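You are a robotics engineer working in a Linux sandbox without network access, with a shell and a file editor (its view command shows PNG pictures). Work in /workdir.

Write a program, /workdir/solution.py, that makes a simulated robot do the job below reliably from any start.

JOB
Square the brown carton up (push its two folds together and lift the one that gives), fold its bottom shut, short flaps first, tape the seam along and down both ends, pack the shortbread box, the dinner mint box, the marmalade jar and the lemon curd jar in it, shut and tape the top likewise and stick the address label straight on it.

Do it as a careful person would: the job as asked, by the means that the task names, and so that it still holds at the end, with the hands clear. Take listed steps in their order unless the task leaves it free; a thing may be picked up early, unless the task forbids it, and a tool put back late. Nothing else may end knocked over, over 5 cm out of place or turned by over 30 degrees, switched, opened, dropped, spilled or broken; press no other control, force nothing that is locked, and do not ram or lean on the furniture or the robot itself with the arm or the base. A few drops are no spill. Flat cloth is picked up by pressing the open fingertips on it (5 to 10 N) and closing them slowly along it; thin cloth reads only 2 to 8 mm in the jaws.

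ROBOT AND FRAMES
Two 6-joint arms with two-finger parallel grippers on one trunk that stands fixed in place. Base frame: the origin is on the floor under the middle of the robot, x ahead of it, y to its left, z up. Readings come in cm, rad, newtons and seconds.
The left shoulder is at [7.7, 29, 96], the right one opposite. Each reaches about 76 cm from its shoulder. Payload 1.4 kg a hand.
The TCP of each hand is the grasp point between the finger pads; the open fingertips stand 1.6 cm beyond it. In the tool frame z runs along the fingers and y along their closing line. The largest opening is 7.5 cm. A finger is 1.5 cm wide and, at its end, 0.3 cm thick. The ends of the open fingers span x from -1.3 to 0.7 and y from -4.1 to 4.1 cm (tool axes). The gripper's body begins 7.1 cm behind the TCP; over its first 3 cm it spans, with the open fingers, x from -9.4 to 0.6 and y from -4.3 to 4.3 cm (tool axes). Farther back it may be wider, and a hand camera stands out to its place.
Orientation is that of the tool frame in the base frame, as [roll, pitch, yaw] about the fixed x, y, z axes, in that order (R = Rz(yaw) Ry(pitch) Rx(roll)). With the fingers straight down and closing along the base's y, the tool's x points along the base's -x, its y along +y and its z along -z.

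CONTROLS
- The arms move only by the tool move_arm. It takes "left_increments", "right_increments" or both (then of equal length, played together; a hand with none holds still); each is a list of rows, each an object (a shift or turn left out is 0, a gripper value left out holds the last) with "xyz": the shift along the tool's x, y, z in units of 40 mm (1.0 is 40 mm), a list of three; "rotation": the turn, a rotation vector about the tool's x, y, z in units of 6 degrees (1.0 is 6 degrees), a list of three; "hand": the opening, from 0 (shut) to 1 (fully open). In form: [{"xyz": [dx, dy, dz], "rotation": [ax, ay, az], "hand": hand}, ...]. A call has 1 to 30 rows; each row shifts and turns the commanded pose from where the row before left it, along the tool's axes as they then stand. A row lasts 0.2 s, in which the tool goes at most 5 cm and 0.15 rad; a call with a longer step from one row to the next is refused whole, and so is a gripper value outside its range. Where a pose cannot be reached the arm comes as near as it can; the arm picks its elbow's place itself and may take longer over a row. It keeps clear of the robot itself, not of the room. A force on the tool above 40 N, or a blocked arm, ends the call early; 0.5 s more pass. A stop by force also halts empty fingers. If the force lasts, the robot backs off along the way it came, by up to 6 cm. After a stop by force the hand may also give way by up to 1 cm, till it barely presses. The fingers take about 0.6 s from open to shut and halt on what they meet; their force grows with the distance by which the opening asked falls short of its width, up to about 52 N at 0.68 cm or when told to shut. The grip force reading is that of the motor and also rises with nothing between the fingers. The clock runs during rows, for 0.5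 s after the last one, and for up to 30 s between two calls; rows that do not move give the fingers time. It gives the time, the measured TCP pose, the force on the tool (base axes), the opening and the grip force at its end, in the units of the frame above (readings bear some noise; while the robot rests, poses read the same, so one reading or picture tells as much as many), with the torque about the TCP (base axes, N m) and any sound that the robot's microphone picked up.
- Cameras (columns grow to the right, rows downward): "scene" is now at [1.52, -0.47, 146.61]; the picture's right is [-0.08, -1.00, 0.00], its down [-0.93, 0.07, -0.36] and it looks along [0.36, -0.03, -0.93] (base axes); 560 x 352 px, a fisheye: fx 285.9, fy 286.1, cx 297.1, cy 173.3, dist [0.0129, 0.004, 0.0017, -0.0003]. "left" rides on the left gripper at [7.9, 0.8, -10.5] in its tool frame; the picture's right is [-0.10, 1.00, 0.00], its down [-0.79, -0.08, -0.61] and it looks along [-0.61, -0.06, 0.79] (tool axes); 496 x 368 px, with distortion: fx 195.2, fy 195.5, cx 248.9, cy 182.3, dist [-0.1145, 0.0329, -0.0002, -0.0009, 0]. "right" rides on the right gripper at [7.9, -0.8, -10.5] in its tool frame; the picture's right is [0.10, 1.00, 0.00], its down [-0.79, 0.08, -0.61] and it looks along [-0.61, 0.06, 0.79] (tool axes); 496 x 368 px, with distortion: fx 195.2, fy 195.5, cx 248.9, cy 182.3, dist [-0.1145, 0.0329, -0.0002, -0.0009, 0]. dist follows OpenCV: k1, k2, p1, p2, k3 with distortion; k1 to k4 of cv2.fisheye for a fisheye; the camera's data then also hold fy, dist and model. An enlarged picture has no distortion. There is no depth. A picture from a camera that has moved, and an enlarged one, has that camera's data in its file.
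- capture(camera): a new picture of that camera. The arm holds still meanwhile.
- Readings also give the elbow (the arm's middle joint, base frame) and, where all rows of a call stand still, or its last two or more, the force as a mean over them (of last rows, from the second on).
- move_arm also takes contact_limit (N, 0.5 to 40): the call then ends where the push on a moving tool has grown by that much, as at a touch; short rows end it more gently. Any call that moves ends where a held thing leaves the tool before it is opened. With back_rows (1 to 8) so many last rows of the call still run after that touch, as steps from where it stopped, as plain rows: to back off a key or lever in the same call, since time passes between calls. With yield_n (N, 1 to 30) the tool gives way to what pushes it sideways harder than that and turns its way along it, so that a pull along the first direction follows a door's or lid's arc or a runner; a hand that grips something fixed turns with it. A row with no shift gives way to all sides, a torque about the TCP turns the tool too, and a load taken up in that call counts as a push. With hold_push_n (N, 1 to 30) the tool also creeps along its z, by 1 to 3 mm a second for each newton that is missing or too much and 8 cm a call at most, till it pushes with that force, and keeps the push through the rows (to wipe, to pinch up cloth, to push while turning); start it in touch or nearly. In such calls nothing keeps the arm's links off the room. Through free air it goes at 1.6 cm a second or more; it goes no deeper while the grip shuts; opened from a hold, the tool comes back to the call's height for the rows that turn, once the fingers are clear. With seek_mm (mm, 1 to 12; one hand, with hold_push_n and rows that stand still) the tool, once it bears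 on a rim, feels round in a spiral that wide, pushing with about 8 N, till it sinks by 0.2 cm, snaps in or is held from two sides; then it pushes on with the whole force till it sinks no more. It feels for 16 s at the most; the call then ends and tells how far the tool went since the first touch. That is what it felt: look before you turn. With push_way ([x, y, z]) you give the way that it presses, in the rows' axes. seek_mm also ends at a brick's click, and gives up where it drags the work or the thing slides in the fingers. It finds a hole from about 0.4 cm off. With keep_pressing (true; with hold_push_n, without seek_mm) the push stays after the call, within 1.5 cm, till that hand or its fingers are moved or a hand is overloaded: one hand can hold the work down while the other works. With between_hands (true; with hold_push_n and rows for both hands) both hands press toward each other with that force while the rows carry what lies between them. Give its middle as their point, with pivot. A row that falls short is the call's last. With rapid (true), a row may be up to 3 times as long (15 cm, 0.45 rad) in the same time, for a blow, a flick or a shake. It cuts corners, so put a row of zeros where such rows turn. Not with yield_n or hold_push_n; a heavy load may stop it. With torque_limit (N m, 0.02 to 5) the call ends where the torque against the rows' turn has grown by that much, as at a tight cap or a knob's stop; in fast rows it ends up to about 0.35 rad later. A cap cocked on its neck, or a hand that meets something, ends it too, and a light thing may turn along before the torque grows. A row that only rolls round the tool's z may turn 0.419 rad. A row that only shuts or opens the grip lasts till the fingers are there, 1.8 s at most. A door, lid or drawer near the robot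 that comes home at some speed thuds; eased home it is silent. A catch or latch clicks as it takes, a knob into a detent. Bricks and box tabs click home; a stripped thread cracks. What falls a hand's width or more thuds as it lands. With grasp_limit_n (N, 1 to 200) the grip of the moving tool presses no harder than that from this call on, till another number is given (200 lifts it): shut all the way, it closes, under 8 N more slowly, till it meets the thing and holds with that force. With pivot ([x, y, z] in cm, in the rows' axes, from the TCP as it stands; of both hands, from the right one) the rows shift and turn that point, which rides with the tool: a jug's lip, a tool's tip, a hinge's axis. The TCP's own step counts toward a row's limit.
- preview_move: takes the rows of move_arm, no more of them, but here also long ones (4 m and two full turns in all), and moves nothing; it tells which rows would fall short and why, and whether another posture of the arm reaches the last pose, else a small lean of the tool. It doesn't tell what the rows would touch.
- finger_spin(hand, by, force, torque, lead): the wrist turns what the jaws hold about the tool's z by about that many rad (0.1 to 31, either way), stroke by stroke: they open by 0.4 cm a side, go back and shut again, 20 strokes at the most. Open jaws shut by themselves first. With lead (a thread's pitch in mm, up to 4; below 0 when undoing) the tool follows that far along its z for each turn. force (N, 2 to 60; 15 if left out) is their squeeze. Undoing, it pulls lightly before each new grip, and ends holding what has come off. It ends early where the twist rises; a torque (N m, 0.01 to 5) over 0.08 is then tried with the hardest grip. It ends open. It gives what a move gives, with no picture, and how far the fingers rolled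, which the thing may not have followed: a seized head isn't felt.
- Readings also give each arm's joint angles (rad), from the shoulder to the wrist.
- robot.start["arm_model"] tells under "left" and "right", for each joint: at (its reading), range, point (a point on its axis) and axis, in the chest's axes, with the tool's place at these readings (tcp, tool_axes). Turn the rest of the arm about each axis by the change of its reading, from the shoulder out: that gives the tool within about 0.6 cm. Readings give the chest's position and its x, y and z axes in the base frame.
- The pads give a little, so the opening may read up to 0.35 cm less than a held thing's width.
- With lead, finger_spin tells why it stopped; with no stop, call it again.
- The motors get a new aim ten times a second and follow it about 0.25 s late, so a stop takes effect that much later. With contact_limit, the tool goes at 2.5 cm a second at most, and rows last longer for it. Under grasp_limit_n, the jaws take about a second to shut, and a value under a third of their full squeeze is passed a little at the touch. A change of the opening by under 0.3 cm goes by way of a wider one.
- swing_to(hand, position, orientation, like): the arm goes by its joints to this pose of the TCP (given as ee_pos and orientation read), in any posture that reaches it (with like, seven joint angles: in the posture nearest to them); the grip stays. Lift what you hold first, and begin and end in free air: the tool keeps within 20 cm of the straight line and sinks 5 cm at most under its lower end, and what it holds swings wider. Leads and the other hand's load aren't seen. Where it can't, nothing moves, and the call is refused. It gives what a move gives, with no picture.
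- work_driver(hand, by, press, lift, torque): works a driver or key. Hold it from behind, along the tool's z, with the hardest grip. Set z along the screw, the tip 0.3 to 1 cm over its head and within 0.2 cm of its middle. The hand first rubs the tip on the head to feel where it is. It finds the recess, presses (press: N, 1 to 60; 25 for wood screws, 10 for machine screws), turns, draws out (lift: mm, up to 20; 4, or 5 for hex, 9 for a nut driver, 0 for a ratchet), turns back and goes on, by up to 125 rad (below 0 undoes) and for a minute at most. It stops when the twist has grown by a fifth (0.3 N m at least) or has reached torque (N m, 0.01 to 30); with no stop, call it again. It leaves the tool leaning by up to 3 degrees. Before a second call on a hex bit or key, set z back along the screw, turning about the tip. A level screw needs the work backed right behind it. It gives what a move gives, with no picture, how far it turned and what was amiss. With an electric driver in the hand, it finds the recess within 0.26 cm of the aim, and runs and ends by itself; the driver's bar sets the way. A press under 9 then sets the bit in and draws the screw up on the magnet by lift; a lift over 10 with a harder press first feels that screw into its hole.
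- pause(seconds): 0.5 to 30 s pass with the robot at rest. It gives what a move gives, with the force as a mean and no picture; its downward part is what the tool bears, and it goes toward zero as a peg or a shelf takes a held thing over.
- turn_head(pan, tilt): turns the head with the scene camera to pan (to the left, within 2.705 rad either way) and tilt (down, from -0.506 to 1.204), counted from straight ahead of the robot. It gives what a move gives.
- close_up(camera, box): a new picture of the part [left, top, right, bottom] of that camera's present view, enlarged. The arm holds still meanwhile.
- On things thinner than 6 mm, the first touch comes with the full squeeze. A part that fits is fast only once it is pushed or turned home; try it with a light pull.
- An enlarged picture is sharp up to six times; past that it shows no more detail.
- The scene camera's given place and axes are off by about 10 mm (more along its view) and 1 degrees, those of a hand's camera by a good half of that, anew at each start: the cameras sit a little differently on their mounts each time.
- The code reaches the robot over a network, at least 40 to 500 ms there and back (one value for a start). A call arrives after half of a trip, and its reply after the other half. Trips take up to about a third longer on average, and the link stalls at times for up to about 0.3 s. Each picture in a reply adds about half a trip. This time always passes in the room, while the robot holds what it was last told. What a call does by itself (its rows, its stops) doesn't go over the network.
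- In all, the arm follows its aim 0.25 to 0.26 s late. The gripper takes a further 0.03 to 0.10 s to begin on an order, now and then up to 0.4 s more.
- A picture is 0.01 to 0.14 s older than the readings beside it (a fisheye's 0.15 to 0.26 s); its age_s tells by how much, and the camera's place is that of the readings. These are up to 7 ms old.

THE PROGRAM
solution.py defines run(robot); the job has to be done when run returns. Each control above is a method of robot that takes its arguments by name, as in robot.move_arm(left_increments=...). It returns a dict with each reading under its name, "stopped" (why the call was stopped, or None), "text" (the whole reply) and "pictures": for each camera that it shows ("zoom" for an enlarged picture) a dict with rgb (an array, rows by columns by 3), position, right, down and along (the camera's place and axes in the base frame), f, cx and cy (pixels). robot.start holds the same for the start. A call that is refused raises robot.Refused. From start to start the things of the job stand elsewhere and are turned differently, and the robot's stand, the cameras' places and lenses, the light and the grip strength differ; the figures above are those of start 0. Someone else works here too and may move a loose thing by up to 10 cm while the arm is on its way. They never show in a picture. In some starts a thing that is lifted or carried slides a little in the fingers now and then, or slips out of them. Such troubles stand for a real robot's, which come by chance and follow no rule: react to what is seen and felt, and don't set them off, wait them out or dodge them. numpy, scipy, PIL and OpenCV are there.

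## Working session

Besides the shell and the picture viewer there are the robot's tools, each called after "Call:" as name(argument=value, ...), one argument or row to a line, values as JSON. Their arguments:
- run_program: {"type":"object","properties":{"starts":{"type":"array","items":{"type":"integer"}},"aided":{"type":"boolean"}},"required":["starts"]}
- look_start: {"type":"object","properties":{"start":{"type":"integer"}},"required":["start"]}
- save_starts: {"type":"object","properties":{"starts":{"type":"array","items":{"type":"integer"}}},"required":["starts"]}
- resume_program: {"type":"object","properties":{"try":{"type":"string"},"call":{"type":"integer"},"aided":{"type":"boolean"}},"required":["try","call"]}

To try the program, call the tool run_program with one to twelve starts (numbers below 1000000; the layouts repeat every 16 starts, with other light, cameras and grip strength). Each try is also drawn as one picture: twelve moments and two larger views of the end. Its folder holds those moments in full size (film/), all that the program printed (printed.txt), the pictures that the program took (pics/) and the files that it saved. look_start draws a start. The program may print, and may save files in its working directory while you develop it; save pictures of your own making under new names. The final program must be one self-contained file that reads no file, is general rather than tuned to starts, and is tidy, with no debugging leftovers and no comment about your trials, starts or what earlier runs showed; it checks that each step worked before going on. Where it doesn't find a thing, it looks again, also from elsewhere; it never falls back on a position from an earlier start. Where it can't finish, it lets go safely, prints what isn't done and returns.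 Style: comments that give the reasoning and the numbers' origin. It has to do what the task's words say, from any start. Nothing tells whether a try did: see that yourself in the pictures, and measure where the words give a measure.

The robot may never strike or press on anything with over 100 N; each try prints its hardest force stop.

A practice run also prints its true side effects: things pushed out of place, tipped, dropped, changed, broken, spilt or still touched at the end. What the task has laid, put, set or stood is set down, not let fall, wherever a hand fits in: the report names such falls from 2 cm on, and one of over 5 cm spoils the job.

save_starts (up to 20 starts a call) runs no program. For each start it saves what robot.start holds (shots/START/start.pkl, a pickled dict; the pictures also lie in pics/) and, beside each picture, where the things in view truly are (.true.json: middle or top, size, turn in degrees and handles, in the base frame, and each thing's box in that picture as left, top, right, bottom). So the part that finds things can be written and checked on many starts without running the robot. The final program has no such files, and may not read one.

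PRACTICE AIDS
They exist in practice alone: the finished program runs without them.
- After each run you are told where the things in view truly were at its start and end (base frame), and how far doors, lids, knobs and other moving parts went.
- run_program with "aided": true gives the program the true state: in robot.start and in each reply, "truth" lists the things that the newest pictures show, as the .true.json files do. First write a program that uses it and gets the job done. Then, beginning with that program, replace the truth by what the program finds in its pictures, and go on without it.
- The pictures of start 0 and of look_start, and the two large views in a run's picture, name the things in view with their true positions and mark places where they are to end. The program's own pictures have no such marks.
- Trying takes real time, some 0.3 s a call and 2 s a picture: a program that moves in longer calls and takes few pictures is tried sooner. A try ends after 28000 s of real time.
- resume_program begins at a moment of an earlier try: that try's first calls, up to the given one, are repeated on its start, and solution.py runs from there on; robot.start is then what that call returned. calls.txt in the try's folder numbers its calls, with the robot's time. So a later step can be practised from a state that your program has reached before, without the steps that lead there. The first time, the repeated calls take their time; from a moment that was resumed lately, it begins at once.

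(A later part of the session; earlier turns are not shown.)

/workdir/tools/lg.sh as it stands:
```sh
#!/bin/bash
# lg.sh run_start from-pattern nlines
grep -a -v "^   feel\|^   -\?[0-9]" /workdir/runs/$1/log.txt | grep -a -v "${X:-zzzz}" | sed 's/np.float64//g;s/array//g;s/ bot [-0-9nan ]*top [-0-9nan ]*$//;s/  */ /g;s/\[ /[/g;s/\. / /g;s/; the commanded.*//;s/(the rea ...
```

```bash
cd /workdir; cat s3/dev.py; cat s3/c_motion.py
```

```text
# ---------------------------------------------------------------- dev only
import pickle, builtins, glob, time, os, json
np.set_printoptions(precision=1,suppress=True,linewidth=220,legacy='1.25')
_LOG=None; DRY=bool(os.environ.get('DRY'))
def note(*a):
    global _LOG
    if _LOG is None: _LOG=open('log.txt','w')
    builtins.print(*[round(x,2) if isinstance(x,float) else x for x in a],file=_LOG,flush=True)
class Count:
    def __init__(s,r): s._r=r; s.calls=0; s.start=r.start; s.Refused=r.Refused; s.truth={t['name']:t for t in r.start.get('truth',[])}; s.now=dict(s.truth); s.shots=[]
    def __getattr__(s,k):
        if k.startswith('_'): raise AttributeError(k)
        f=getattr(s._r,k)
        def g(**a):
            s.calls+=1; r=f(**a)
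            if 'truth' in r: s.now={t['name']:t for t in r['truth']}; s.truth.update(s.now)
            if r.get('stopped'): note('STOP',s.calls,r['stopped'][:80],[r[h+'_finger_gap'] for h in SIDE])
            if k=='move_arm' and max(norm(r[h+'_force']) for h in SIDE)>27: note('  force',s.calls,[V(*r[h+'_force']).round() for h in SIDE])
            if r.get('heard'): note('  heard',s.calls,r['heard'])
            for l in r.get('text','').split('\n')*(k!='preview_move'):
                if 'short by' in l or 'out of reach' in l: note('  !!',s.calls,l[:250])
            return r
        return g
def _dump(o): return {k:(('obj',type(x).__name__,_dump(x)) if type(x).__module__==__name__ and not isinstance(x,Count) and k!='b' else _plain(x)) for k,x in o.__dict__.items() if k not in('robot','b','room','eye','masks')}
def _plain(x): return x
def _load(o,d):
    for k,x in d.items():
        if isinstance(x,tuple) and len(x)==3 and isinstance(x[0],str) and x[0]=='obj': v=globals()[x[1]].__new__(globals()[x[1]]); _load(v,x[2]); x=v
        o.__dict__[k]=x
def save(j,name):
    r=j.b.robot; pickle.dump((r.calls,r.truth,r.now,_dump(j),_dump(j.b),_dump(j.eye),j.room.blocks),open(f'ck_{name}.pkl','wb')); note('== ckpt',name,'call',r.calls,'t',j.b.last['time'])
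def restore(robot,run,name):
    n,tr,now,dj,db,de,bl=pickle.load(open(glob.glob(f'/workdir/runs/{run}*/ck_{name}.pkl')[0],'rb'))
    r=Count(robot); r.calls=n; r.truth=tr; r.now=now
    if os.environ.get('DRY'): robot.st=dict(db['last'])
    r.start=db['last']; Eye.mount=lambda s,h:None; j=Job(r); _load(j,dj); _load(j.b,db); _load(j.eye,de); j.room.blocks=bl; return j
def state(b):
    t=b.robot.now; g=lambda k:t.get('brown carton '+k,{}).get('now',np.nan); c=t.get('brown carton',{})
    return f"| C{c.get('centre')} y{c.get('yaw')} t{c.get('tilt')} wall {g('left wall'):.0f} bot "+' '.join(f"{g(k+' bottom flap'):.0f}" for k in('left','right','front','back'))+' top '+' '.join(f"{g(k+' top flap'):.0f}" for k in('left','right','front','back'))
def whois(b,h,q,gap,**k):
    s=spheres(h,q,gap,b.load[h]); best=[]
    for n in b.room.blocks:
        if n.startswith(tuple(k.get('ignore',()))): continue
        r=Room(); r.blocks={n:b.room.blocks[n]}; d=r.gauge(k.get('touch',()))(s); best.append((round(d.min(),1),n,int(d.argmin())))
    o=OTHER[h]; t=spheres(o,k.get('other',b.joints(o)),b.gap(o),b.load[o]); d=norm(s[:,None,:3]-t[:,:3],axis=2)-t[:,3]-s[:,3:]
    best.append((round(d.min(),1),'arm',int(np.unravel_index(d.argmin(),d.shape)[0])))
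    return sorted(best,key=lambda x:x[0])[:2]
def dproject(c,P):
    d=np.atleast_2d(P)-c['position']; x,y,z=d@c['right'],d@c['down'],d@c['along']; k=c.get('dist')
    r=np.hypot(x,y)+1e-12; t=np.arctan2(r,z); s=t*(1+k[0]*t**2+k[1]*t**4+k[2]*t**6+k[3]*t**8)/r
    return np.column_stack([c['cx']+c['f']*x*s,c['cy']+c['fy']*y*s])[0]
if DRY:
    def expect(ok,why):
        if not ok: note('  (dry)',why)
    def pressing(h,q,*a,**k): return q
def flat_truth(T):
    w=T['brown carton inside']; n=-heading(w['yaw']+90); u=cross(n,Z); return Carton(V(*w['top'][:2],TABLE+.68)-4.5*n-8.5*u,u,n,2.)
def carton_truth(T,g):
    nm={'left':'brown carton left wall','right':'brown carton right wall','A':'brown carton','B':'brown carton back wall'}
    P={k:V(*T[n]['centre']) for k,n in nm.items() if n in T}
    a=T.get(nm['left'],T.get(nm['right'],{})).get('now',180-T.get(nm['B'],{}).get('now',90))
    def make(v): return g.turned(rot(Z,v[2]),g.mid+V(v[0],v[1],v[3])).but(angle=a if not g.taped else 90.)
    def f(v):
        c=make(v); W=[c.wall(k)[0]+c.out(k)*.17 for k in PANELS]
        return np.concatenate([min((w-p for w in (W[:2] if k in SIDE else W[2:])),key=norm) for k,p in P.items()]+[v*.003])
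    r=least_squares(f,np.zeros(4)); c=make(r.x); end='top' if g.taped else 'bottom'; c.flaps=dict(c.flaps)
    for k in PANELS:
        h=c.flap(k,0)[0]; cand=[t for n,t in T.items() if end+' flap' in n and norm(V(*t['pivot'])-h)<3]
        if cand: c.flaps[k]=cand[0]['now']
    return c,len(P),np.abs(r.fun).max()
def gun_truth(T,R0):
    t=T.get('red tape gun')
    if t is None or 'handles' not in t: return None
    c=V(*t['centre']); hd=V(*t['handles'][0])-c
    def f(v):
        R=rmat(v)@R0; e=heading(t['yaw']); hz=np.abs(R[2])@V(30.7,12.5,5.8)
        return np.r_[(R@V(-9.34,-1.7,0)-hd)/.05,(np.degrees(np.arccos(np.clip(R[2,2],-1,1)))-t['tilt'])/.3,cross(e,R[:,0])[2]/(.005*np.hypot(*R[:2,0])+1e-3),(hz-np.diff(t['foot_top_z']))/.1,v*.1]
    r=least_squares(f,np.zeros(3)); R=rmat(r.x)@R0
    return c-R@GUN_MIDDLE,R,np.abs(r.fun).max()

def keep(e,tag,shot):
    r=e.b.robot
    if not DRY: pickle.dump((shot.pic,r.now,{k:v for k,v in e.b.last.items() if k not in('pictures','truth')},e.room.blocks),open(f'shot_{r.calls:03d}_{tag}.pkl','wb'))
def told_carton(j,found):
    q,c=found; s=f'  see#{j.b.robot.calls} {q:.2f} {c.mid} {azimuth(c.u):.0f} n{c.n[2]:.0f} a{c.angle:.0f} {[round(x) for x in c.flaps.values()]}'
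    try:
        t=carton_truth(j.b.robot.now,c); s+=f' | err {c.mid-t[0].mid} {azimuth(c.u)-azimuth(t[0].u):.0f} a{t[0].angle:.0f} {[round(x) for x in t[0].flaps.values()]} res {t[2]:.1f}'
    except Exception: pass
    note(s)
TRUE={'gun':'red tape gun','label':'address label'}
def told_thing(j,name,found):
    q,o,R=found; t=j.b.robot.now.get(TRUE.get(name,name)); m=o+R@GUN_MIDDLE if name=='gun' else o
    e=m-V(*t['centre']) if t else None
    if q<.7 or e is None or norm(e)>.5: note('  thing',j.b.robot.calls,name,q,m,e,t and (t['yaw'],t.get('tilt')))
def told_gun(j,found):
    q,o,R=found; was=j.held('right'); t=None if DRY else gun_truth(j.b.robot.now,R)
    note('   gun',q,'moved',o-was[0],np.degrees(rvec(R@was[1].T)).round(),'err',t and o-t[0])
def told_roll(j,key,look):
    c=j.c; note('roll',j.b.robot.calls,np.array(key[:3]),(j.held('right')[0]-c.at())@np.column_stack([c.u,c.w,Z]))
def told_packed(j,name,hand):
    if DRY:
        c=j.c; j.packed=getattr(j,'packed',{}); j.packed[name]=(j.slot(name,hand)[0],c.axes,GOODS[name]); return
    j.b.robot.capture(camera=hand); t=j.b.robot.now.get(name); c=j.c
    note('packed',name,t and ((V(*t['centre'])-c.at())@np.column_stack([c.u,c.w,Z]),t.get('tilt')))
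def told_inside(j,hand,q,name):
    if getattr(j,'packed',None):
        r=Room(); r.blocks=j.packed; d=r.gauge()(spheres(hand,q,GOODS[name][1]+1.2)); note('inside',name,d.min(),d.argmin())

# ---------------------------------------------------------------- moving

class Stopped(Failed):
    """A move ended early."""


def as_rows(poses):
    return [{'xyz': (R.T @ (p2 - p) / 4).tolist(), 'rotation': (np.degrees(rvec(R.T @ R2)) / 6).tolist()}
            for (p, R), (p2, R2) in zip(poses, poses[1:])]


def falls_short(reply):
    return 'short by' in reply['text'] or 'out of reach' in reply['text']


class Arms:
    """Both arms: what they read, what they were last told, and how to move them."""

    def __init__(self, robot):
        self.robot = robot
        self.last = robot.start
        self.room = Room()
        self.bias = dict.fromkeys(SIDE, ZERO)  # where the fingertips truly are, less where they read
        self.told = {h: self.joints(h) for h in SIDE}
        self.adrift = set()  # hands whose command is in doubt since a stop
        self.load = {h: None for h in SIDE}  # spheres of what a hand carries, in tool axes

    def pose(self, hand):
        r, p, y = self.last[hand + '_orientation']
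        return self.last[hand + '_ee_pos'] + self.bias[hand], rmat(y * Z) @ rmat(p * Y) @ rmat(r * X)

    def correct(self, hand, by):
        """Take note that the hand truly is further on than was thought."""
        p, R = tool_pose(hand, self.told[hand])
        self.bias[hand] = self.bias[hand] + by
        self.told[hand] = solve(hand, p + by, R)[0]

    def point(self, hand, at=TIP):
        p, R = self.pose(hand)
        return p + R @ at

    def joints(self, hand):
        return solve(hand, *self.pose(hand))[0]

    def gap(self, hand):
        return self.last[hand + '_finger_gap']

    def gauge(self, hand, touch=(), ignore=(), other=None):
        """Clearance from the room and from the other arm (as it stands, or at the joints given)."""
        o = OTHER[hand]
        q = self.joints(o) if other is None else other
        return self.room.gauge(touch, ignore, spheres(o, q, self.gap(o), self.load[o]))

    def move(self, ways, gaps=None, speed=15.0, rest=0, **options):
        """Play joint way points, {hand: [q, ...]}, with the hands in step, at a speed in cm/s.
        `gaps` gives finger openings in cm, {way point: opening}, each set as the hands leave for
        that way point (or after the last). `rest` rows at the end let things settle."""
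        poses = {h: [tool_pose(h, self.told[h])] for h in ways}
        here = {h: self.told[h] for h in ways}
        first_row = [0]
        step, turn = min(4.6, speed / 5), min(0.14, max(0.04, speed / 110))
        for k in range(max(len(w) for w in ways.values())):
            there = {h: w[min(k, len(w) - 1)] for h, w in ways.items()}
            n = 1
            while True:
                leg = {h: [tool_pose(h, here[h] + (there[h] - here[h]) * i / n) for i in range(n + 1)] for h in ways}
                worst = max(max(norm(b[0] - a[0]) / step, norm(rvec(a[1].T @ b[1])) / turn)
                            for v in leg.values() for a, b in zip(v, v[1:]))
                if worst <= 1:
                    break
                n = max(n + 1, int(n * worst))
            for h in ways:
                poses[h] += leg[h][1:]
            here = there
            first_row.append(first_row[-1] + n)
        rows = {h: as_rows(v + v[-1:] * rest) for h, v in poses.items()}
        for h in rows:
            for k, gap in (gaps or {}).items():
                rows[h][first_row[k]]['hand'] = min(1.0, (gap[h] if isinstance(gap, dict) else gap) / 7.5)
        for i in range(0, len(rows[h]), 30):
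            self.last = self.robot.move_arm(**{h + '_increments': r[i:i + 30] for h, r in rows.items()}, **options)
            if self.last['stopped'] or falls_short(self.last):
                # After a stop the robot aims both arms at where they stand.
                for h in SIDE if self.last['stopped'] else ways:
                    self.told[h] = self.joints(h)
                    self.adrift.add(h)
                raise Stopped(self.last['stopped'] or 'a pose is out of reach')
        self.told.update(here)

    def allowed(self, hand, way):
        """Whether the robot, which keeps its arms apart by its own measure, would go through these postures."""
        rows = as_rows([tool_pose(hand, q) for q in [self.told[hand]] + way])
        reply = self.robot.preview_move(**{hand + '_increments': rows})
        note('  preview', reply['text'][:200])
        return not falls_short(reply)

    def anchor(self, hand):
        """Rows are relative, so in free air after a stop the hand is told its pose outright."""
        p, R = tool_pose(hand, self.told[hand])
        angles = [math.atan2(R[2, 1], R[2, 2]), -math.asin(R[2, 0]), math.atan2(R[1, 0], R[0, 0])]
        with suppress(self.robot.Refused):
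            self.last = self.robot.swing_to(hand=hand, position=(p - self.bias[hand]).tolist(), orientation=angles,
                                            like=np.insert(self.told[hand], 2, 0).tolist())
            self.adrift.discard(hand)
        note('anchor', hand, self.pose(hand)[0] - p, self.adrift)

    def grip(self, hand, gap, **options):
        self.move({hand: [self.told[hand]]}, {0: gap}, rest=2, **options)

    def shift(self, shifts, **options):
        """Move hands straight on, {hand: vector}, from where they stand, which lets off any push."""
        self.move({h: line(h, self.joints(h), by) for h, by in shifts.items()}, **options)

    def feel(self, starts, way, far, step=0.4):
        """From postures {hand: q}, step each hand along a direction till it lags: it has met something.
        The force reading is too coarse for a light touch, but the joints give, and that shows."""
        self.move({h: [offset(h, q, -way * step), q] for h, q in starts.items()}, speed=8)
        origin = {h: self.point(h) @ way for h in starts}
        for k in range(1, int(far / step) + 1):
            self.move({h: [offset(h, starts[h], way * step * k)] for h in origin}, speed=5)
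            note('   feel', k, [round(step * k - self.point(h) @ way + o, 2) for h, o in origin.items()])
            origin = {h: o for h, o in origin.items() if step * k - (self.point(h) @ way - o) < 0.5}
            if not origin:
                return
        expect(False, 'nothing was felt where it should be')

    def travel(self, goals, gap=None, speed=23.0):
        """Go to postures, {hand: q}, round whatever is in the way. Fingers that are to narrow do
        so at the start; those that are to widen do so at the end."""
        def path(h, other):
            task = h, self.told[h], goals[h], self.gauge(h, other=other), self.gap(h), self.load[h]
            with suppress(Failed):
                return find_path(*task, 3.5, 200)
            return find_path(*task, 2.0, 1500)

        def go(ways):
            if gap is None:
                self.move(ways, None, speed)
            else:
                last = gap if isinstance(gap, dict) else dict.fromkeys(ways, gap)
                narrow = {h: min(last[h], self.gap(h)) for h in ways}
                self.move(ways, {0: narrow, max(len(w) for w in ways.values()): last}, speed,
                          rest=1 + 2 * any(last[h] > narrow[h] + 0.5 for h in ways))
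            for h in self.adrift & set(ways):
                self.anchor(h)

        if len(goals) == 2:
            ways = {h: path(h, goals[OTHER[h]]) for h in goals}
            if self.apart(ways):
                return go(ways)
        # One at a time, first the hand whose goal is further from the other arm.
        for h in sorted(goals, key=lambda h: -self.gauge(h, ignore=tuple(self.room.blocks)[1:])(
                spheres(h, goals[h], self.gap(h))).min()):
            go({h: path(h, None)})

    def apart(self, ways):
        """Whether the arms stay 3.5 cm apart when both ways are played in step."""
        for k in np.arange(0, max(len(w) for w in ways.values()), 0.1):
            a, b = (spheres(h, w[0] + (w[1] - w[0]) * (k % 1), self.gap(h), self.load[h]) for h in ways
                    for w in [([self.told[h]] + ways[h] + ways[h][-1:] * 99)[int(k):]])
            if (norm(a[:, None, :3] - b[:, :3], axis=2) - a[:, 3:] - b[:, 3]).min() < 3.5:
                return False
        return True


def reach(hand, p, R, at=ZERO):
    """Joints for a pose of a tool point, leaning the tool where a joint would hit its limit."""
    q, short = fit_pose(hand, p + R @ (TIP - at), TIP, R, spare=0.05)
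    if short > 0.3:
        raise Failed(f'the {hand} arm cannot reach {np.round(p)}')
    return q


def offset(hand, q, by):
    p, R = tool_pose(hand, q)
    return reach(hand, p + by, R)


def line(hand, q, by):
    """Way points that take the tool straight on from the pose at q."""
    n = int(norm(by) / 3) + 1
    return [offset(hand, q, by * k / n) for k in range(1, n + 1)]


def camera_in(way, tilt):
    """Fingers tilted from straight down toward a level direction, the camera on that side."""
    return frame(way * sin(tilt) - Z * cos(tilt), way * cos(tilt) + Z * sin(tilt))


def camera_out(way, tilt):
    """The same with the camera on the other side."""
    return camera_in(way, tilt) @ rot(Z, 180)


def pressing(hand, q, force, at=TIP, torque=ZERO):
    """The command that holds the arm at q while it exerts a force."""
    q = np.clip(q + deflection(hand, q, force, at, torque), LOW + 0.03, HIGH - 0.03)
    q[2] = max(q[2], CRANK + 0.12)
    return q
```

```bash
cd /workdir; X="preview\|anchor" W=260 tools/lg.sh 077_start17 "ckpt 1" 30; echo; X="preview\|anchor" W=260 tools/lg.sh 074_start17 "ckpt 1" 20; for s in 26 27 28 29 31 32 36 37; do echo "-- $s"; X="preview\|anchor" W=200 tools/lg.sh 077_start$s "ckpt 1" 14 | grep -a "carry\|clamped\|carried\|see#"; done
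```

```text
== ckpt 1 call 76 t 109.3
carry [36 0 82.8] 83 0.12 [0, 7.5]
 approach 0.95 0.73
clamped [([-1.4, 12.5, 0.2]), ([1.4, -12.4, -0.6])] | C[31.4, -13.0, 74.3] y-83.0 t0 wall 87
carried [([0.9, 12.1, 0.6]), ([-0.8, -12.3, 0.5])] | C[36.2, 0.0, 74.2] y-95.0 t0 wall 88
 see#82 0.87 [36.2 -0.2 82.6] 85 n0 a86 [3, -1, 1, 3] | err [0.1 0.1 -0.2] 0 a88 [1, 0, 0, 0] res 0.0
carry [34 -8 87.6] 85 0.13 [0, 7.5]
 approach 0.87 0.03
clamped [([0.8, 12.2, -0.6]), ([-1.1, -12.2, 0.3])] | CNone yNone tNone wall 92
carried [([-0.1, 12.6, 2 ]), ([0.5, -11.9, 3.3])] | CNone yNone tNone wall 84
 see#95 0.41 [29.4 -10.2 87.2] 98 n1 a64 [0, 2, 8, 6] | err [-4.4 -2.1 -2.8] 2 a75 [0, 0, 8, 6] res 4.1
AGAIN stand_up the carton was not found
 see#102 0.36 [30.3 -10.3 87.3] 96 n1 a66 [1, 2, 1, 1] | err [-3.6 -2.2 -2.7] 1 a75 [1, 0, 1, 1] res 4.1
FAILED the carton was not found

== ckpt 1 call 100 t 137.2
carry [36 -0 82.8] 83 0.11 [0, 7.5]
 approach 0.95 0.63
clamped [([-1.6, 12.3, -0.1]), ([1.4, -12.4, -0.4])] | C[31.2, -11.4, 74.3] y-84.0 t1 wall 82
carried [([0.9, 12.1, 0.3]), ([-1.1, -12.3, 0.6])] | C[36.2, 0.5, 74.2] y-96.0 t0 wall 84
 see#106 0.86 [36.3 -0.2 82.6] 84 n0 a82 [3, -1, 1, 2] | err [0.2 0.1 -0.2] 0 a84 [1, 0, 0, 0] res 0.1
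carry [34 -8 87.6] 84 0.12 [0, 7.5]
 approach 0.87 0.01
clamped [([1.1, 12.3, -1 ]), ([-1.2, -12.2, 0.6])] | CNone yNone tNone wall 86
carried [([0.1, 11.2, 1.3]), ([-0.5, -11.9, 0.9])] | CNone yNone tNone wall 54
 see#120 0.44 [29.5 -9.7 81.6] 98 n0 a59 [1, 0, 0, 0] | err [2.7 0.6 -6.3] -14 a67 [1, 0, 0, 0] res 4.1
AGAIN stand_up the carton was not found
 see#127 0.32 [24.5 -9.5 87.3] 72 n1 a90 [-4, -1, -2, 0] | err [-4 0.5 -0.6] -17 a67 [-4, -1, -2, 0] res 7.0
FAILED the carton was not found
-- 26
carry [38 -8 87.6] 83 0.17 [0, 7.5]
clamped [([2.3, 12 , -0.1]), ([-2.4, -12.2, -0.4])] | C[40.8, -23.2, 74.3] y-101.0 t1 wall 95
carried [([1.7, 12.2, 1.7]), ([-1.2, -12.4, 2.3])] | C[30.3, -7.3, 89.1] y-99.0 t88 wall 96
 see#70 0.81 [39 -7.9 87.2] 81 n1 a95 [1, -1, 0, 2] | err [0 -0.1 -0.4] -0 a95 [0, 0, 0, 0] res 0.0
 see#71 0.82 [39 -7.9 87.2] 81 n1 a95 [1, -1, 0, 2] | err [0 -0.1 -0.4] -0 a95 [0, 0, 0, 0] res 0.0
 see#77 0.82 [39.1 -8.3 87.2] 81 n1 a92 [90, 90, -1, -1] | err [0.1 -0.1 -0.4] -0 a92 [80, 78, -2, -2] res 0.0
carry [40 -16 87.2] 125 0.18 [7.5, 7.5]
clamped [([2.1, 12.3, -0.2]), ([-1.9, -12.5, -0.2])] | C[30.5, -6.7, 87.6] y-98.0 t90 wall 88
-- 27
carry [40 -8 87.6] 87 0.11 [7.5, 0]
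clamped [([-0 , 12 , 0.3]), ([-0.1, -12.5, -0.2])] | C[33.1, -20.6, 74.2] y-89.0 t0 wall 90
carried [([0.4, 11.7, 3.5]), ([-0 , -12.4, 1.9])] | C[31.4, -7.7, 89.6] y-87.0 t90 wall 83
 see#70 0.83 [40.3 -8.3 87.3] 93 n1 a84 [1, 0, 1, 1] | err [0 0.1 -0.3] 0 a85 [0, 0, 1, 0] res 0.1
 see#71 0.83 [40.3 -8.2 87.3] 93 n1 a85 [1, -1, 0, 1] | err [0 0.2 -0.3] 0 a85 [0, 0, 0, 0] res 0.1
 see#76 0.91 [40.4 -7.9 87.2] 93 n1 a88 [90, 90, -1, -2] | err [0.1 0.1 -0.4] 0 a88 [81, 78, -2, -2] res 0.0
carry [40 -16 87.2] 125 0.18 [7.5, 0]
clamped [([-1.1, 12.4, -0 ]), ([0.9, -12.1, -0.2])] | C[31.6, -8.4, 87.7] y-87.0 t90 wall 90
-- 28
carry [40 -12 87.6] 83 0.17 [7.5, 7.5]
clamped [([3.3, 11.6, 0.6]), ([-3.6, -11.7, -0.7])] | C[46.4, -27.0, 74.2] y-107.0 t0 wall 92
carried [([1.4, 12 , 3 ]), ([-1.6, -12.2, 2.1])] | C[32.8, -11.1, 91.0] y-95.0 t89 wall 89
 see#108 0.94 [41.5 -11.8 87.3] 85 n1 a92 [0, -1, 1, 2] | err [0.2 0.1 -0.3] 0 a92 [0, 0, 0, 0] res 0.0
 see#109 0.94 [41.5 -11.8 87.3] 85 n1 a92 [0, -1, 1, 1] | err [0.2 0.1 -0.3] 0 a92 [0, 0, 0, 0] res 0.0
 see#115 0.95 [41.7 -11.5 87.2] 85 n1 a90 [90, 90, 0, 0] | err [0.1 0 -0.4] 0 a90 [80, 83, 0, 0] res 0.0
carry [44 -16 87.2] 127 0.18 [7.5, 0]
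clamped [([1 , 12.1, 0.1]), ([-1.3, -11.9, -0.1])] | C[33.1, -10.4, 87.6] y-96.0 t90 wall 90
-- 29
carry [38 -8 87.6] 87 0.12 [7.5, 0]
clamped [([-0.2, 12 , 0.1]), ([-0.1, -12.6, -0.5])] | C[41.8, -15.2, 74.2] y-89.0 t0 wall 91
carried [([-0 , 11.6, 3.3]), ([0.1, -12.7, 1.4])] | C[29.2, -7.9, 89.7] y-86.0 t91 wall 80
 see#83 0.99 [38.3 -8.7 87.2] 95 n1 a83 [1, -1, 0, -1] | err [0 -0.1 -0.4] 0 a83 [0, 0, 0, 0] res 0.0
 see#84 0.98 [38.4 -8.6 87.2] 95 n1 a83 [1, -1, 0, -1] | err [0.1 -0.1 -0.4] 0 a83 [0, 0, 0, 0] res 0.0
 see#89 0.97 [38.5 -8.9 87.2] 93 n1 a88 [90, 90, -1, -3] | err [0.1 -0.1 -0.4] 0 a88 [79, 79, -1, -1] res 0.0
carry [40 -16 87.2] 125 0.18 [7.5, 0]
clamped [([-1.2, 12.4, -0.2]), ([1 , -12.5, -0.5])] | C[29.9, -9.7, 87.7] y-87.0 t90 wall 89
-- 31
carry [38 -12 87.6] 83 0.15 [7.5, 0]
clamped [([1.4, 11.8, 0.3]), ([-1.8, -11.9, -0.5])] | C[41.6, -23.9, 74.2] y-97.0 t0 wall 95
carried [([1.7, 11.8, 2.8]), ([-1.8, -12.1, 1.8])] | C[29.8, -11.4, 89.2] y-100.0 t90 wall 95
 see#94 0.82 [38.6 -12.1 87.3] 81 n1 a97 [1, -1, 1, 1] | err [0.1 0 -0.3] 0 a96 [0, 0, 1, 0] res 0.0
 see#95 0.83 [38.6 -12.1 87.3] 81 n1 a97 [2, -1, 0, 1] | err [0.1 0 -0.3] 0 a96 [0, 0, 0, 0] res 0.0
 see#100 0.81 [39 -12.3 87.2] 82 n1 a92 [90, 90, -1, -2] | err [0.1 -0.1 -0.4] -0 a92 [84, 78, -2, -2] res 0.1
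carry [40 -16 87.2] 125 0.18 [7.5, 7.5]
clamped [([2 , 12 , 0.1]), ([-2 , -12.3, -0.2])] | C[30.3, -11.2, 87.6] y-98.0 t90 wall 92
-- 32
carry [40 -8 87.6] 87 0.14 [7.5, 0]
clamped [([0.5, 12.1, -0.1]), ([-0.8, -12 , -0.3])] | C[47.6, -9.7, 74.2] y-93.0 t0 wall 94
carried [([1 , 12.1, 2.3]), ([-1.1, -12 , 2 ])] | C[32.2, -8.2, 89.4] y-100.0 t89 wall 102
 see#84 0.90 [41 -8 87.3] 82 n1 a100 [1, -1, 0, 1] | err [0.1 0 -0.3] 0 a100 [0, 0, 0, 0] res 0.0
carry [40 -8 87.3] 90 0.2 [7.5, 7.5]
clamped [([2.4, 11.9, -0.3]), ([-2.5, -12 , -0.4])] | C[32.2, -6.7, 87.7] y-97.0 t90 wall 87
carried [([1.1, 12.2, -0.1]), ([-0.9, -12.2, -0.1])] | C[31.4, -7.8, 87.8] y-91.0 t90 wall 89
 see#90 0.94 [40.1 -8.2 87.3] 89 n1 a89 [1, -1, 0, 1] | err [0.1 0 -0.3] -0 a89 [0, 0, 0, 1] res 0.1
 see#91 0.96 [40.1 -8.2 87.3] 89 n1 a89 [1, -1, 0, 1] | err [0.1 -0 -0.3] -0 a89 [0, 0, 0, 1] res 0.1
-- 36
carry [40 -8 87.6] 87 0.09 [7.5, 0]
clamped [([-0.3, 12.1, 0 ]), ([0.6, -12.8, -0.5])] | C[29.8, -13.8, 74.2] y-89.0 t0 wall 85
carried [([0.2, 11.1, 3.6]), ([0.2, -12.4, 2.1])] | C[33.4, -6.3, 86.7] y-82.0 t67 wall 64
 see#191 0.96 [47.7 -8.1 87.3] 101 n1 a68 [1, 0, 1, -1] | err [0.2 -0.2 -0.3] -0 a68 [1, 0, 1, -1] res 0.0
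carry [38 -8 87.3] 90 0.18 [7.5, 0]
clamped [([-4.4, 11.5, -0.3]), ([4.1, -11.8, -0.5])] | C[39.4, -9.9, 87.6] y-77.0 t90 wall 87
carried [([-1.2, 12.3, -0.2]), ([2 , -12.4, -0.6])] | C[30.2, -8.4, 87.6] y-91.0 t90 wall 92
 see#197 0.93 [38.9 -8.3 87.3] 89 n1 a93 [2, -1, 1, 0] | err [0.1 -0 -0.3] -0 a92 [1, 0, 1, -1] res 0.0
 see#198 0.94 [38.9 -8.3 87.3] 89 n1 a93 [2, -1, 1, 0] | err [0.1 -0 -0.3] -0 a92 [1, 0, 1, -1] res 0.0
-- 37
carry [32 -8 87.6] 83 0.15 [0, 7.5]
clamped [([3.9, 11.6, -0.2]), ([-4.1, -11.6, -0.5])] | C[37.5, -22.4, 74.2] y-108.0 t0 wall 91
carried [([1.7, 12 , 1.8]), ([-1.2, -12.3, 2.3])] | C[24.8, -7.4, 90.4] y-95.0 t89 wall 90
 see#72 0.96 [33.5 -8.2 87.3] 86 n1 a89 [0, -1, 0, -1] | err [0.1 -0.1 -0.3] 0 a89 [0, 0, 0, 1] res 0.0
 see#73 0.96 [33.5 -8.2 87.3] 86 n1 a89 [0, -1, 0, -1] | err [0.1 -0.1 -0.3] 0 a89 [0, 0, 0, 1] res 0.0
 see#79 0.87 [33.6 -8.3 87.2] 86 n1 a89 [90, 90, 0, 0] | err [0.1 -0 -0.4] 0 a89 [81, 82, 0, 1] res 0.0
carry [40 -16 87.2] 125 0.18 [7.5, 0]
clamped [([1 , 12.1, 0.1]), ([-0.9, -12.3, -0.2])] | C[24.9, -7.7, 87.6] y-94.0 t90 wall 90
```

View /workdir/runs/077_start27/film.png

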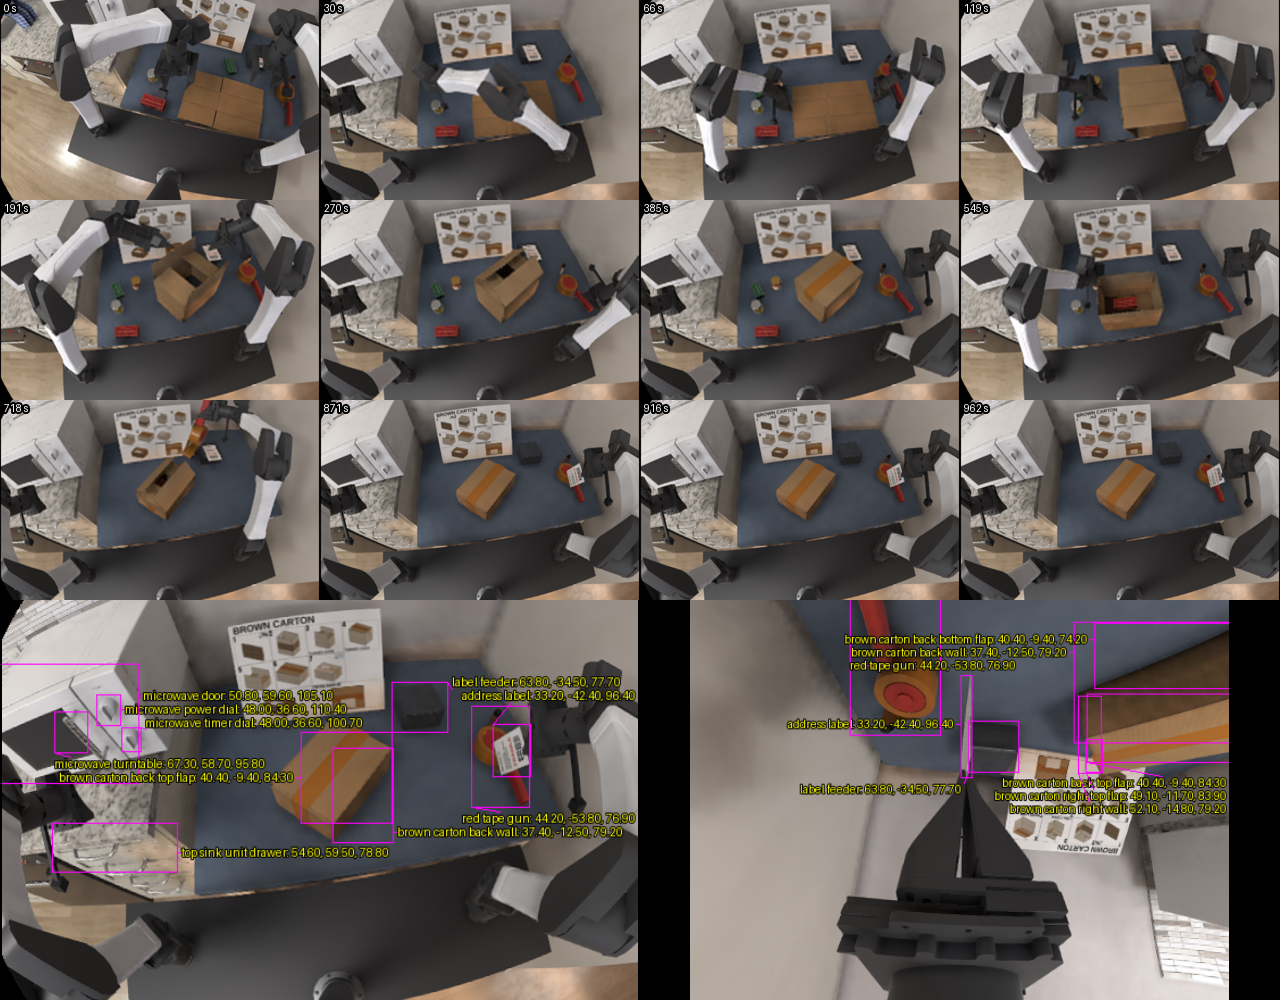

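```bash
cd /workdir; cat s3/g_4label.py; X="preview" W=220 tools/lg.sh 077_start27 "ckpt 13" 40; echo;  X="preview" W=220 tools/lg.sh 077_start26 "ckpt 13" 40
```

```text
    # ------------------------------------------------------------ the label

    def label_grip(self):
        """The room (cm) that the right hand has to pinch the label's overhang, its tilt, and how it is
        turned from there: as level and as straight on as the things in front of the feeder allow."""
        mid, way = self.poses['label'][0], self.poses['label'][1][:, 0]
        gauge, options = self.room.gauge(ignore=['label']), []
        for tilt, skew, side in product((68, 58, 48), (0, 15, -15, 30, -30, 45, -45), (90, -90)):
            turn = rot(Z, side) @ rot(Y, skew)
            R, spare = camera_out(way, tilt) @ turn, 2.5
            for back in (0, 4):
                q, slack = solve('right', mid - way * LABEL_PINCH - R @ (TIP + Z * back), R)
                spare = min(spare, 15 * slack.min(), gauge(spheres('right', q, 4.5)).min())
            if min(solve('right', *self.laying_pose(turn, slope))[1].min() for slope in (58, 10)) > 0.05:
                options.append((spare + (tilt - 68) / 30 - abs(skew) / 40, spare, tilt, turn))
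        return max(options, key=first, default=(-9, -9, 0, I3))[1:]

    def held_end(self, slope):
        """Where the fingertips hold the label when its free end is at its place on the near half of the top."""
        c = self.c
        return c.at(LABEL[0] / 2, LABEL_PLACE, 0.7) + (Z * sin(slope) - c.u * cos(slope)) * (2 * LABEL_PINCH + 1.5)

    def laying_pose(self, turn, slope, shift=ZERO, lean=I3):
        R = lean @ camera_out(self.c.u, 44) @ turn
        return self.held_end(slope) + shift - R @ TIP, R

    def clear_feeder(self):
        """The carton is higher than the feeder. If it leaves the hand no room there, slide it aside."""
        was, room, options = self.c, self.label_grip()[0], []
        if room < 0.9:
            for c in self.spots(was, was.mid[:2], work_turn)[:160:3]:
                self.place_carton(c)
                options.append((min(self.label_grip()[0], 1.3), c))
            self.place_carton(was)
            good = max([k for k, _ in options] + [room])
            if good > room + 0.4:
                self.bring_carton(lambda: [c for k, c in options if k > good - 0.2], 0)
                self.rest()

    def take_label(self):
        """Pinch the label, peel it off its feeder and hold it 3 cm over its place. Returns how the hand is turned."""
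        b = self.b
        self.see('label')
        self.clear_feeder()
        spare, tilt, turn = self.label_grip()
        note('label grip', spare, tilt, np.degrees(rvec(turn)))
        mid, axes = self.poses['label']
        way = axes[:, 0]
        R = camera_out(way, tilt) @ turn
        q = reach('right', mid - way * LABEL_PINCH, R, TIP)
        b.travel({'right': offset('right', q, -R[:, 2] * 4)}, 4.5)
        support, seen, _ = self.eye.label(mid, axes, 'right')
        lag = tool_pose('right', b.told['right'])[0] - b.pose('right')[0]
        note('label below', support, seen - mid, lag)
        expect(support > 0.4 and norm(seen - mid) < 3.5, 'the label is not before the fingers')
        q = offset('right', q, seen - mid + lag + way * 0.3)
        b.move({'right': [offset('right', q, -R[:, 2] * k) for k in (4, 2, 0)]}, speed=5)
        b.grip('right', 0, grasp_limit_n=200)
        b.move({'right': [offset('right', q, Z * z - way * z / 3) for z in (2, 5, 9, 13)]}, speed=8)
        b.load['right'] = carried(np.array([(0, 0, z, 3.5) for z in (4, 9)]), ZERO, turn.T @ rot(Z, 90))
        try:
            b.travel({'right': reach('right', *self.laying_pose(turn, 58, Z * 3))})
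        finally:
            b.load['right'] = None
        expect(self.see_held_label(58)[0] > 0.4, 'the label is not in the hand')
        return turn

    def see_held_label(self, slope):
        along = self.c.u * cos(slope) - Z * sin(slope)
        guess = self.held_end(slope) + Z * 3 + along * LABEL_PINCH
        found = self.eye.label(guess, frame(cross(along, cross(Z, along)), along))
        note('label held', found[0], found[1] - guess, math.degrees(math.asin(-found[2][2, 0])), azimuth(found[2][:, 1]) - 90 - azimuth(self.c.u))
        return found

    def stick_label(self):
        """Set the label's free end down first, then lower the held end along its arc. The left hand
        presses it on, so that it leaves the right one's finger, and dabs it down all along."""
        self.see_carton()
        turn = self.attempt(self.take_label, tries=4)
        b, c = self.b, self.c
        slope, shift, lean = 58, ZERO, I3
        for _ in range(2):
            support, mid, axes = self.see_held_label(slope)
            if support > 0.5:
                shift = shift + self.held_end(slope) + Z * 3 - (mid - axes[:, 0] * LABEL_PINCH)
                lean = rmat(cross(axes[:, 1], cross(Z, c.u))) @ lean
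                slope = np.clip(math.degrees(math.asin(-axes[2, 0])), 45, 70)
            b.move({'right': [reach('right', *self.laying_pose(turn, slope, shift + Z * 3, lean))]}, speed=6)
        b.move({'right': [reach('right', *self.laying_pose(turn, a, shift, lean)) for a in np.linspace(slope, 10, 5)]}, speed=5)

        def dab(u):
            q = fit_pose('left', c.at(u, LABEL_PLACE, 0.7), TIP, camera_out(-c.u, 40), weight=np.array([8 * c.u, c.w, 3 * Z]))[0]
            return [offset('left', q, Z * 2.2), q, pressing('left', q, -Z * 7)]

        b.travel({'left': offset('left', dab(3.5)[0], Z * 2)}, 4)
        b.move({'left': dab(3.5)}, speed=6)
        b.grip('right', 1.2)
        b.move({'right': [offset('right', b.told['right'], by) for by in (-c.u * 2.5, Z * 4 - c.u * 7)]}, speed=5)
        self.rest(['right'])
        b.move({'left': dab(3.5)[1::-1] + [q for u in (1, -1.5, -4.3, 4.8) for d in [dab(u)] for q in d + d[::-1]]}, speed=8)
        self.rest()
        c = self.see_carton()
        support, mid, axes = self.eye.label(c.at(0, LABEL_PLACE, 0.7), c.axes)
        note('label end', support, (mid - c.at()) @ np.column_stack([c.u, c.w, Z]), azimuth(axes[:, 0]) - azimuth(c.u), b.robot.now.get('address label'))
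        expect(support > 0.4 and axes[:, 0] @ c.u > cos(8), 'the label is not seen straight on the carton')
== ckpt 13 call 326 t 845.6
 see#327 0.87 [43.5 -6.2 78.8] 136 n1 a90 [90, 92, 91, 89] | err [0 0.1 -0.4] -0 a90 [90, 90, 91, 90] res 0.0
label grip 2.5 48 [11.8 -11.8 89.4]
label below 0.99 [0.1 0.3 -0.2] [0 0 -0.2]
STOP 332 stopped in row 2 (right hand): the force on the tool passed its limit at 45 N (t [0.0, 0.01]
AGAIN take_label stopped in row 2 (right hand): the force on the tool passed its limit at 45 N 
anchor right [0 0 0.1] {'left'}
 see#337 0.87 [43.5 -6.2 78.8] 136 n1 a90 [90, 93, 92, 89] | err [0 0.1 -0.4] -0 a90 [90, 90, 92, 90] res 0.0
 thing 338 gun 0.66 [44.1 -53.8 76.9] [-0.1 -0 0 ] (-1.0, 0)
anchor left [-0 -0.1 -0 ] set()
 thing 348 label 0.53 [51.3 -17.8 81.5] [18.2 24.5 -15.2] (1.0, 87)
 thing 357 label 0.52 [41.8 -70.3 81.5] [8.4 -28.1 -15.3] (1.0, 88)
AGAIN take_label the label was not found
 see#359 0.86 [43.5 -6.2 78.9] 136 n1 a90 [90, 95, 93, 89] | err [0 0.1 -0.3] 0 a90 [90, 90, 93, 90] res 0.1
 thing 360 gun 0.67 [44.1 -53.8 76.9] [-0.1 -0 0 ] (-1.0, 0)
 thing 369 label 0.54 [43.6 -17.9 81.5] [10.3 24.3 -15 ] (0.0, 88)
 thing 378 label 0.5 [50.8 -17.4 81.5] [17.7 24.7 -14.8] (1.0, 88)
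AGAIN take_label the label was not found
 see#380 0.89 [43.5 -6.2 78.9] 136 n1 a90 [90, 96, 96, 89] | err [0 0.1 -0.3] 0 a90 [90, 90, 96, 90] res 0.1
 thing 381 gun 0.67 [44.1 -53.8 76.9] [-0.1 -0 0 ] (-1.0, 0)
 thing 390 label 0.52 [51.3 -17.5 81.5] [18.3 24.9 -15.2] (1.0, 88)
 thing 399 label 0.54 [42.3 -17.8 81.5] [9.1 24.4 -15 ] (1.0, 88)
FAILED the label was not found

== ckpt 13 call 338 t 780.2
 see#339 0.90 [42 -20.3 78.9] 120 n1 a90 [90, 90, 90, 89] | err [-0 -0.1 -0.3] -0 a90 [90, 90, 90, 90] res 0.1
carry [42 -14 78.9] 128 0.18 [7.5, 0]
 approach 0.9 0.4
clamped [([-5.8, 11 , 1.7]), ([6 , -10.6, 1 ])] | C[49.9, -15.9, 79.2] y-61.0 t90 wall 90
carried [([-6.9, 9.8, 1.7]), ([7.3, -10.4, 1 ])] | C[49.4, -9.3, 79.2] y-54.0 t90 wall 90
 see#346 0.89 [42.4 -14.6 78.9] 126 n1 a90 [90, 91, 90, 89] | err [-0 -0.1 -0.3] -0 a90 [90, 90, 90, 90] res 0.0
label grip 1.79 48 [11.8 -11.8 89.4]
label below 0.99 [-0 1.1 -0.9] [-0 0.1 -0.2]
label held 0.12 [2.6 1.9 1.6] 47.1 -370.8
AGAIN take_label the label is not in the hand
 see#357 0.91 [42.4 -14.6 78.9] 126 n1 a90 [90, 92, 89, 88] | err [-0 -0.1 -0.3] -0 a90 [90, 90, 89, 90] res 0.0
label grip 1.75 48 [11.8 -11.8 89.4]
label below 0.96 [0 1.1 -1 ] [-0 0 -0.4]
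label held 1.0 [0.2 1.1 -0.2] 57.1 -360.44
label held 1.0 [0.2 1.1 -0.2] 57.09 -360.44
label held 1.0 [-0.1 -0 -0.3] 57.07 -360.89
 see#382 0.90 [42.4 -14.6 78.9] 126 n1 a90 [90, 92, 89, 88] | err [-0 -0 -0.3] -0 a90 [90, 90, 89, 90] res 0.0
label end 1.0 [-0.5 -3.5 0.9] 0.92 {'name': 'address label', 'centre': [40.2, -17.1, 84.5], 'size': [7.6, 11.4, 0.0], 'yaw': 37.0, 'tilt': 0, 'foot_top_z': [84.5, 84.6]}
== ckpt 14 call 383 t 893.9
DONE
```

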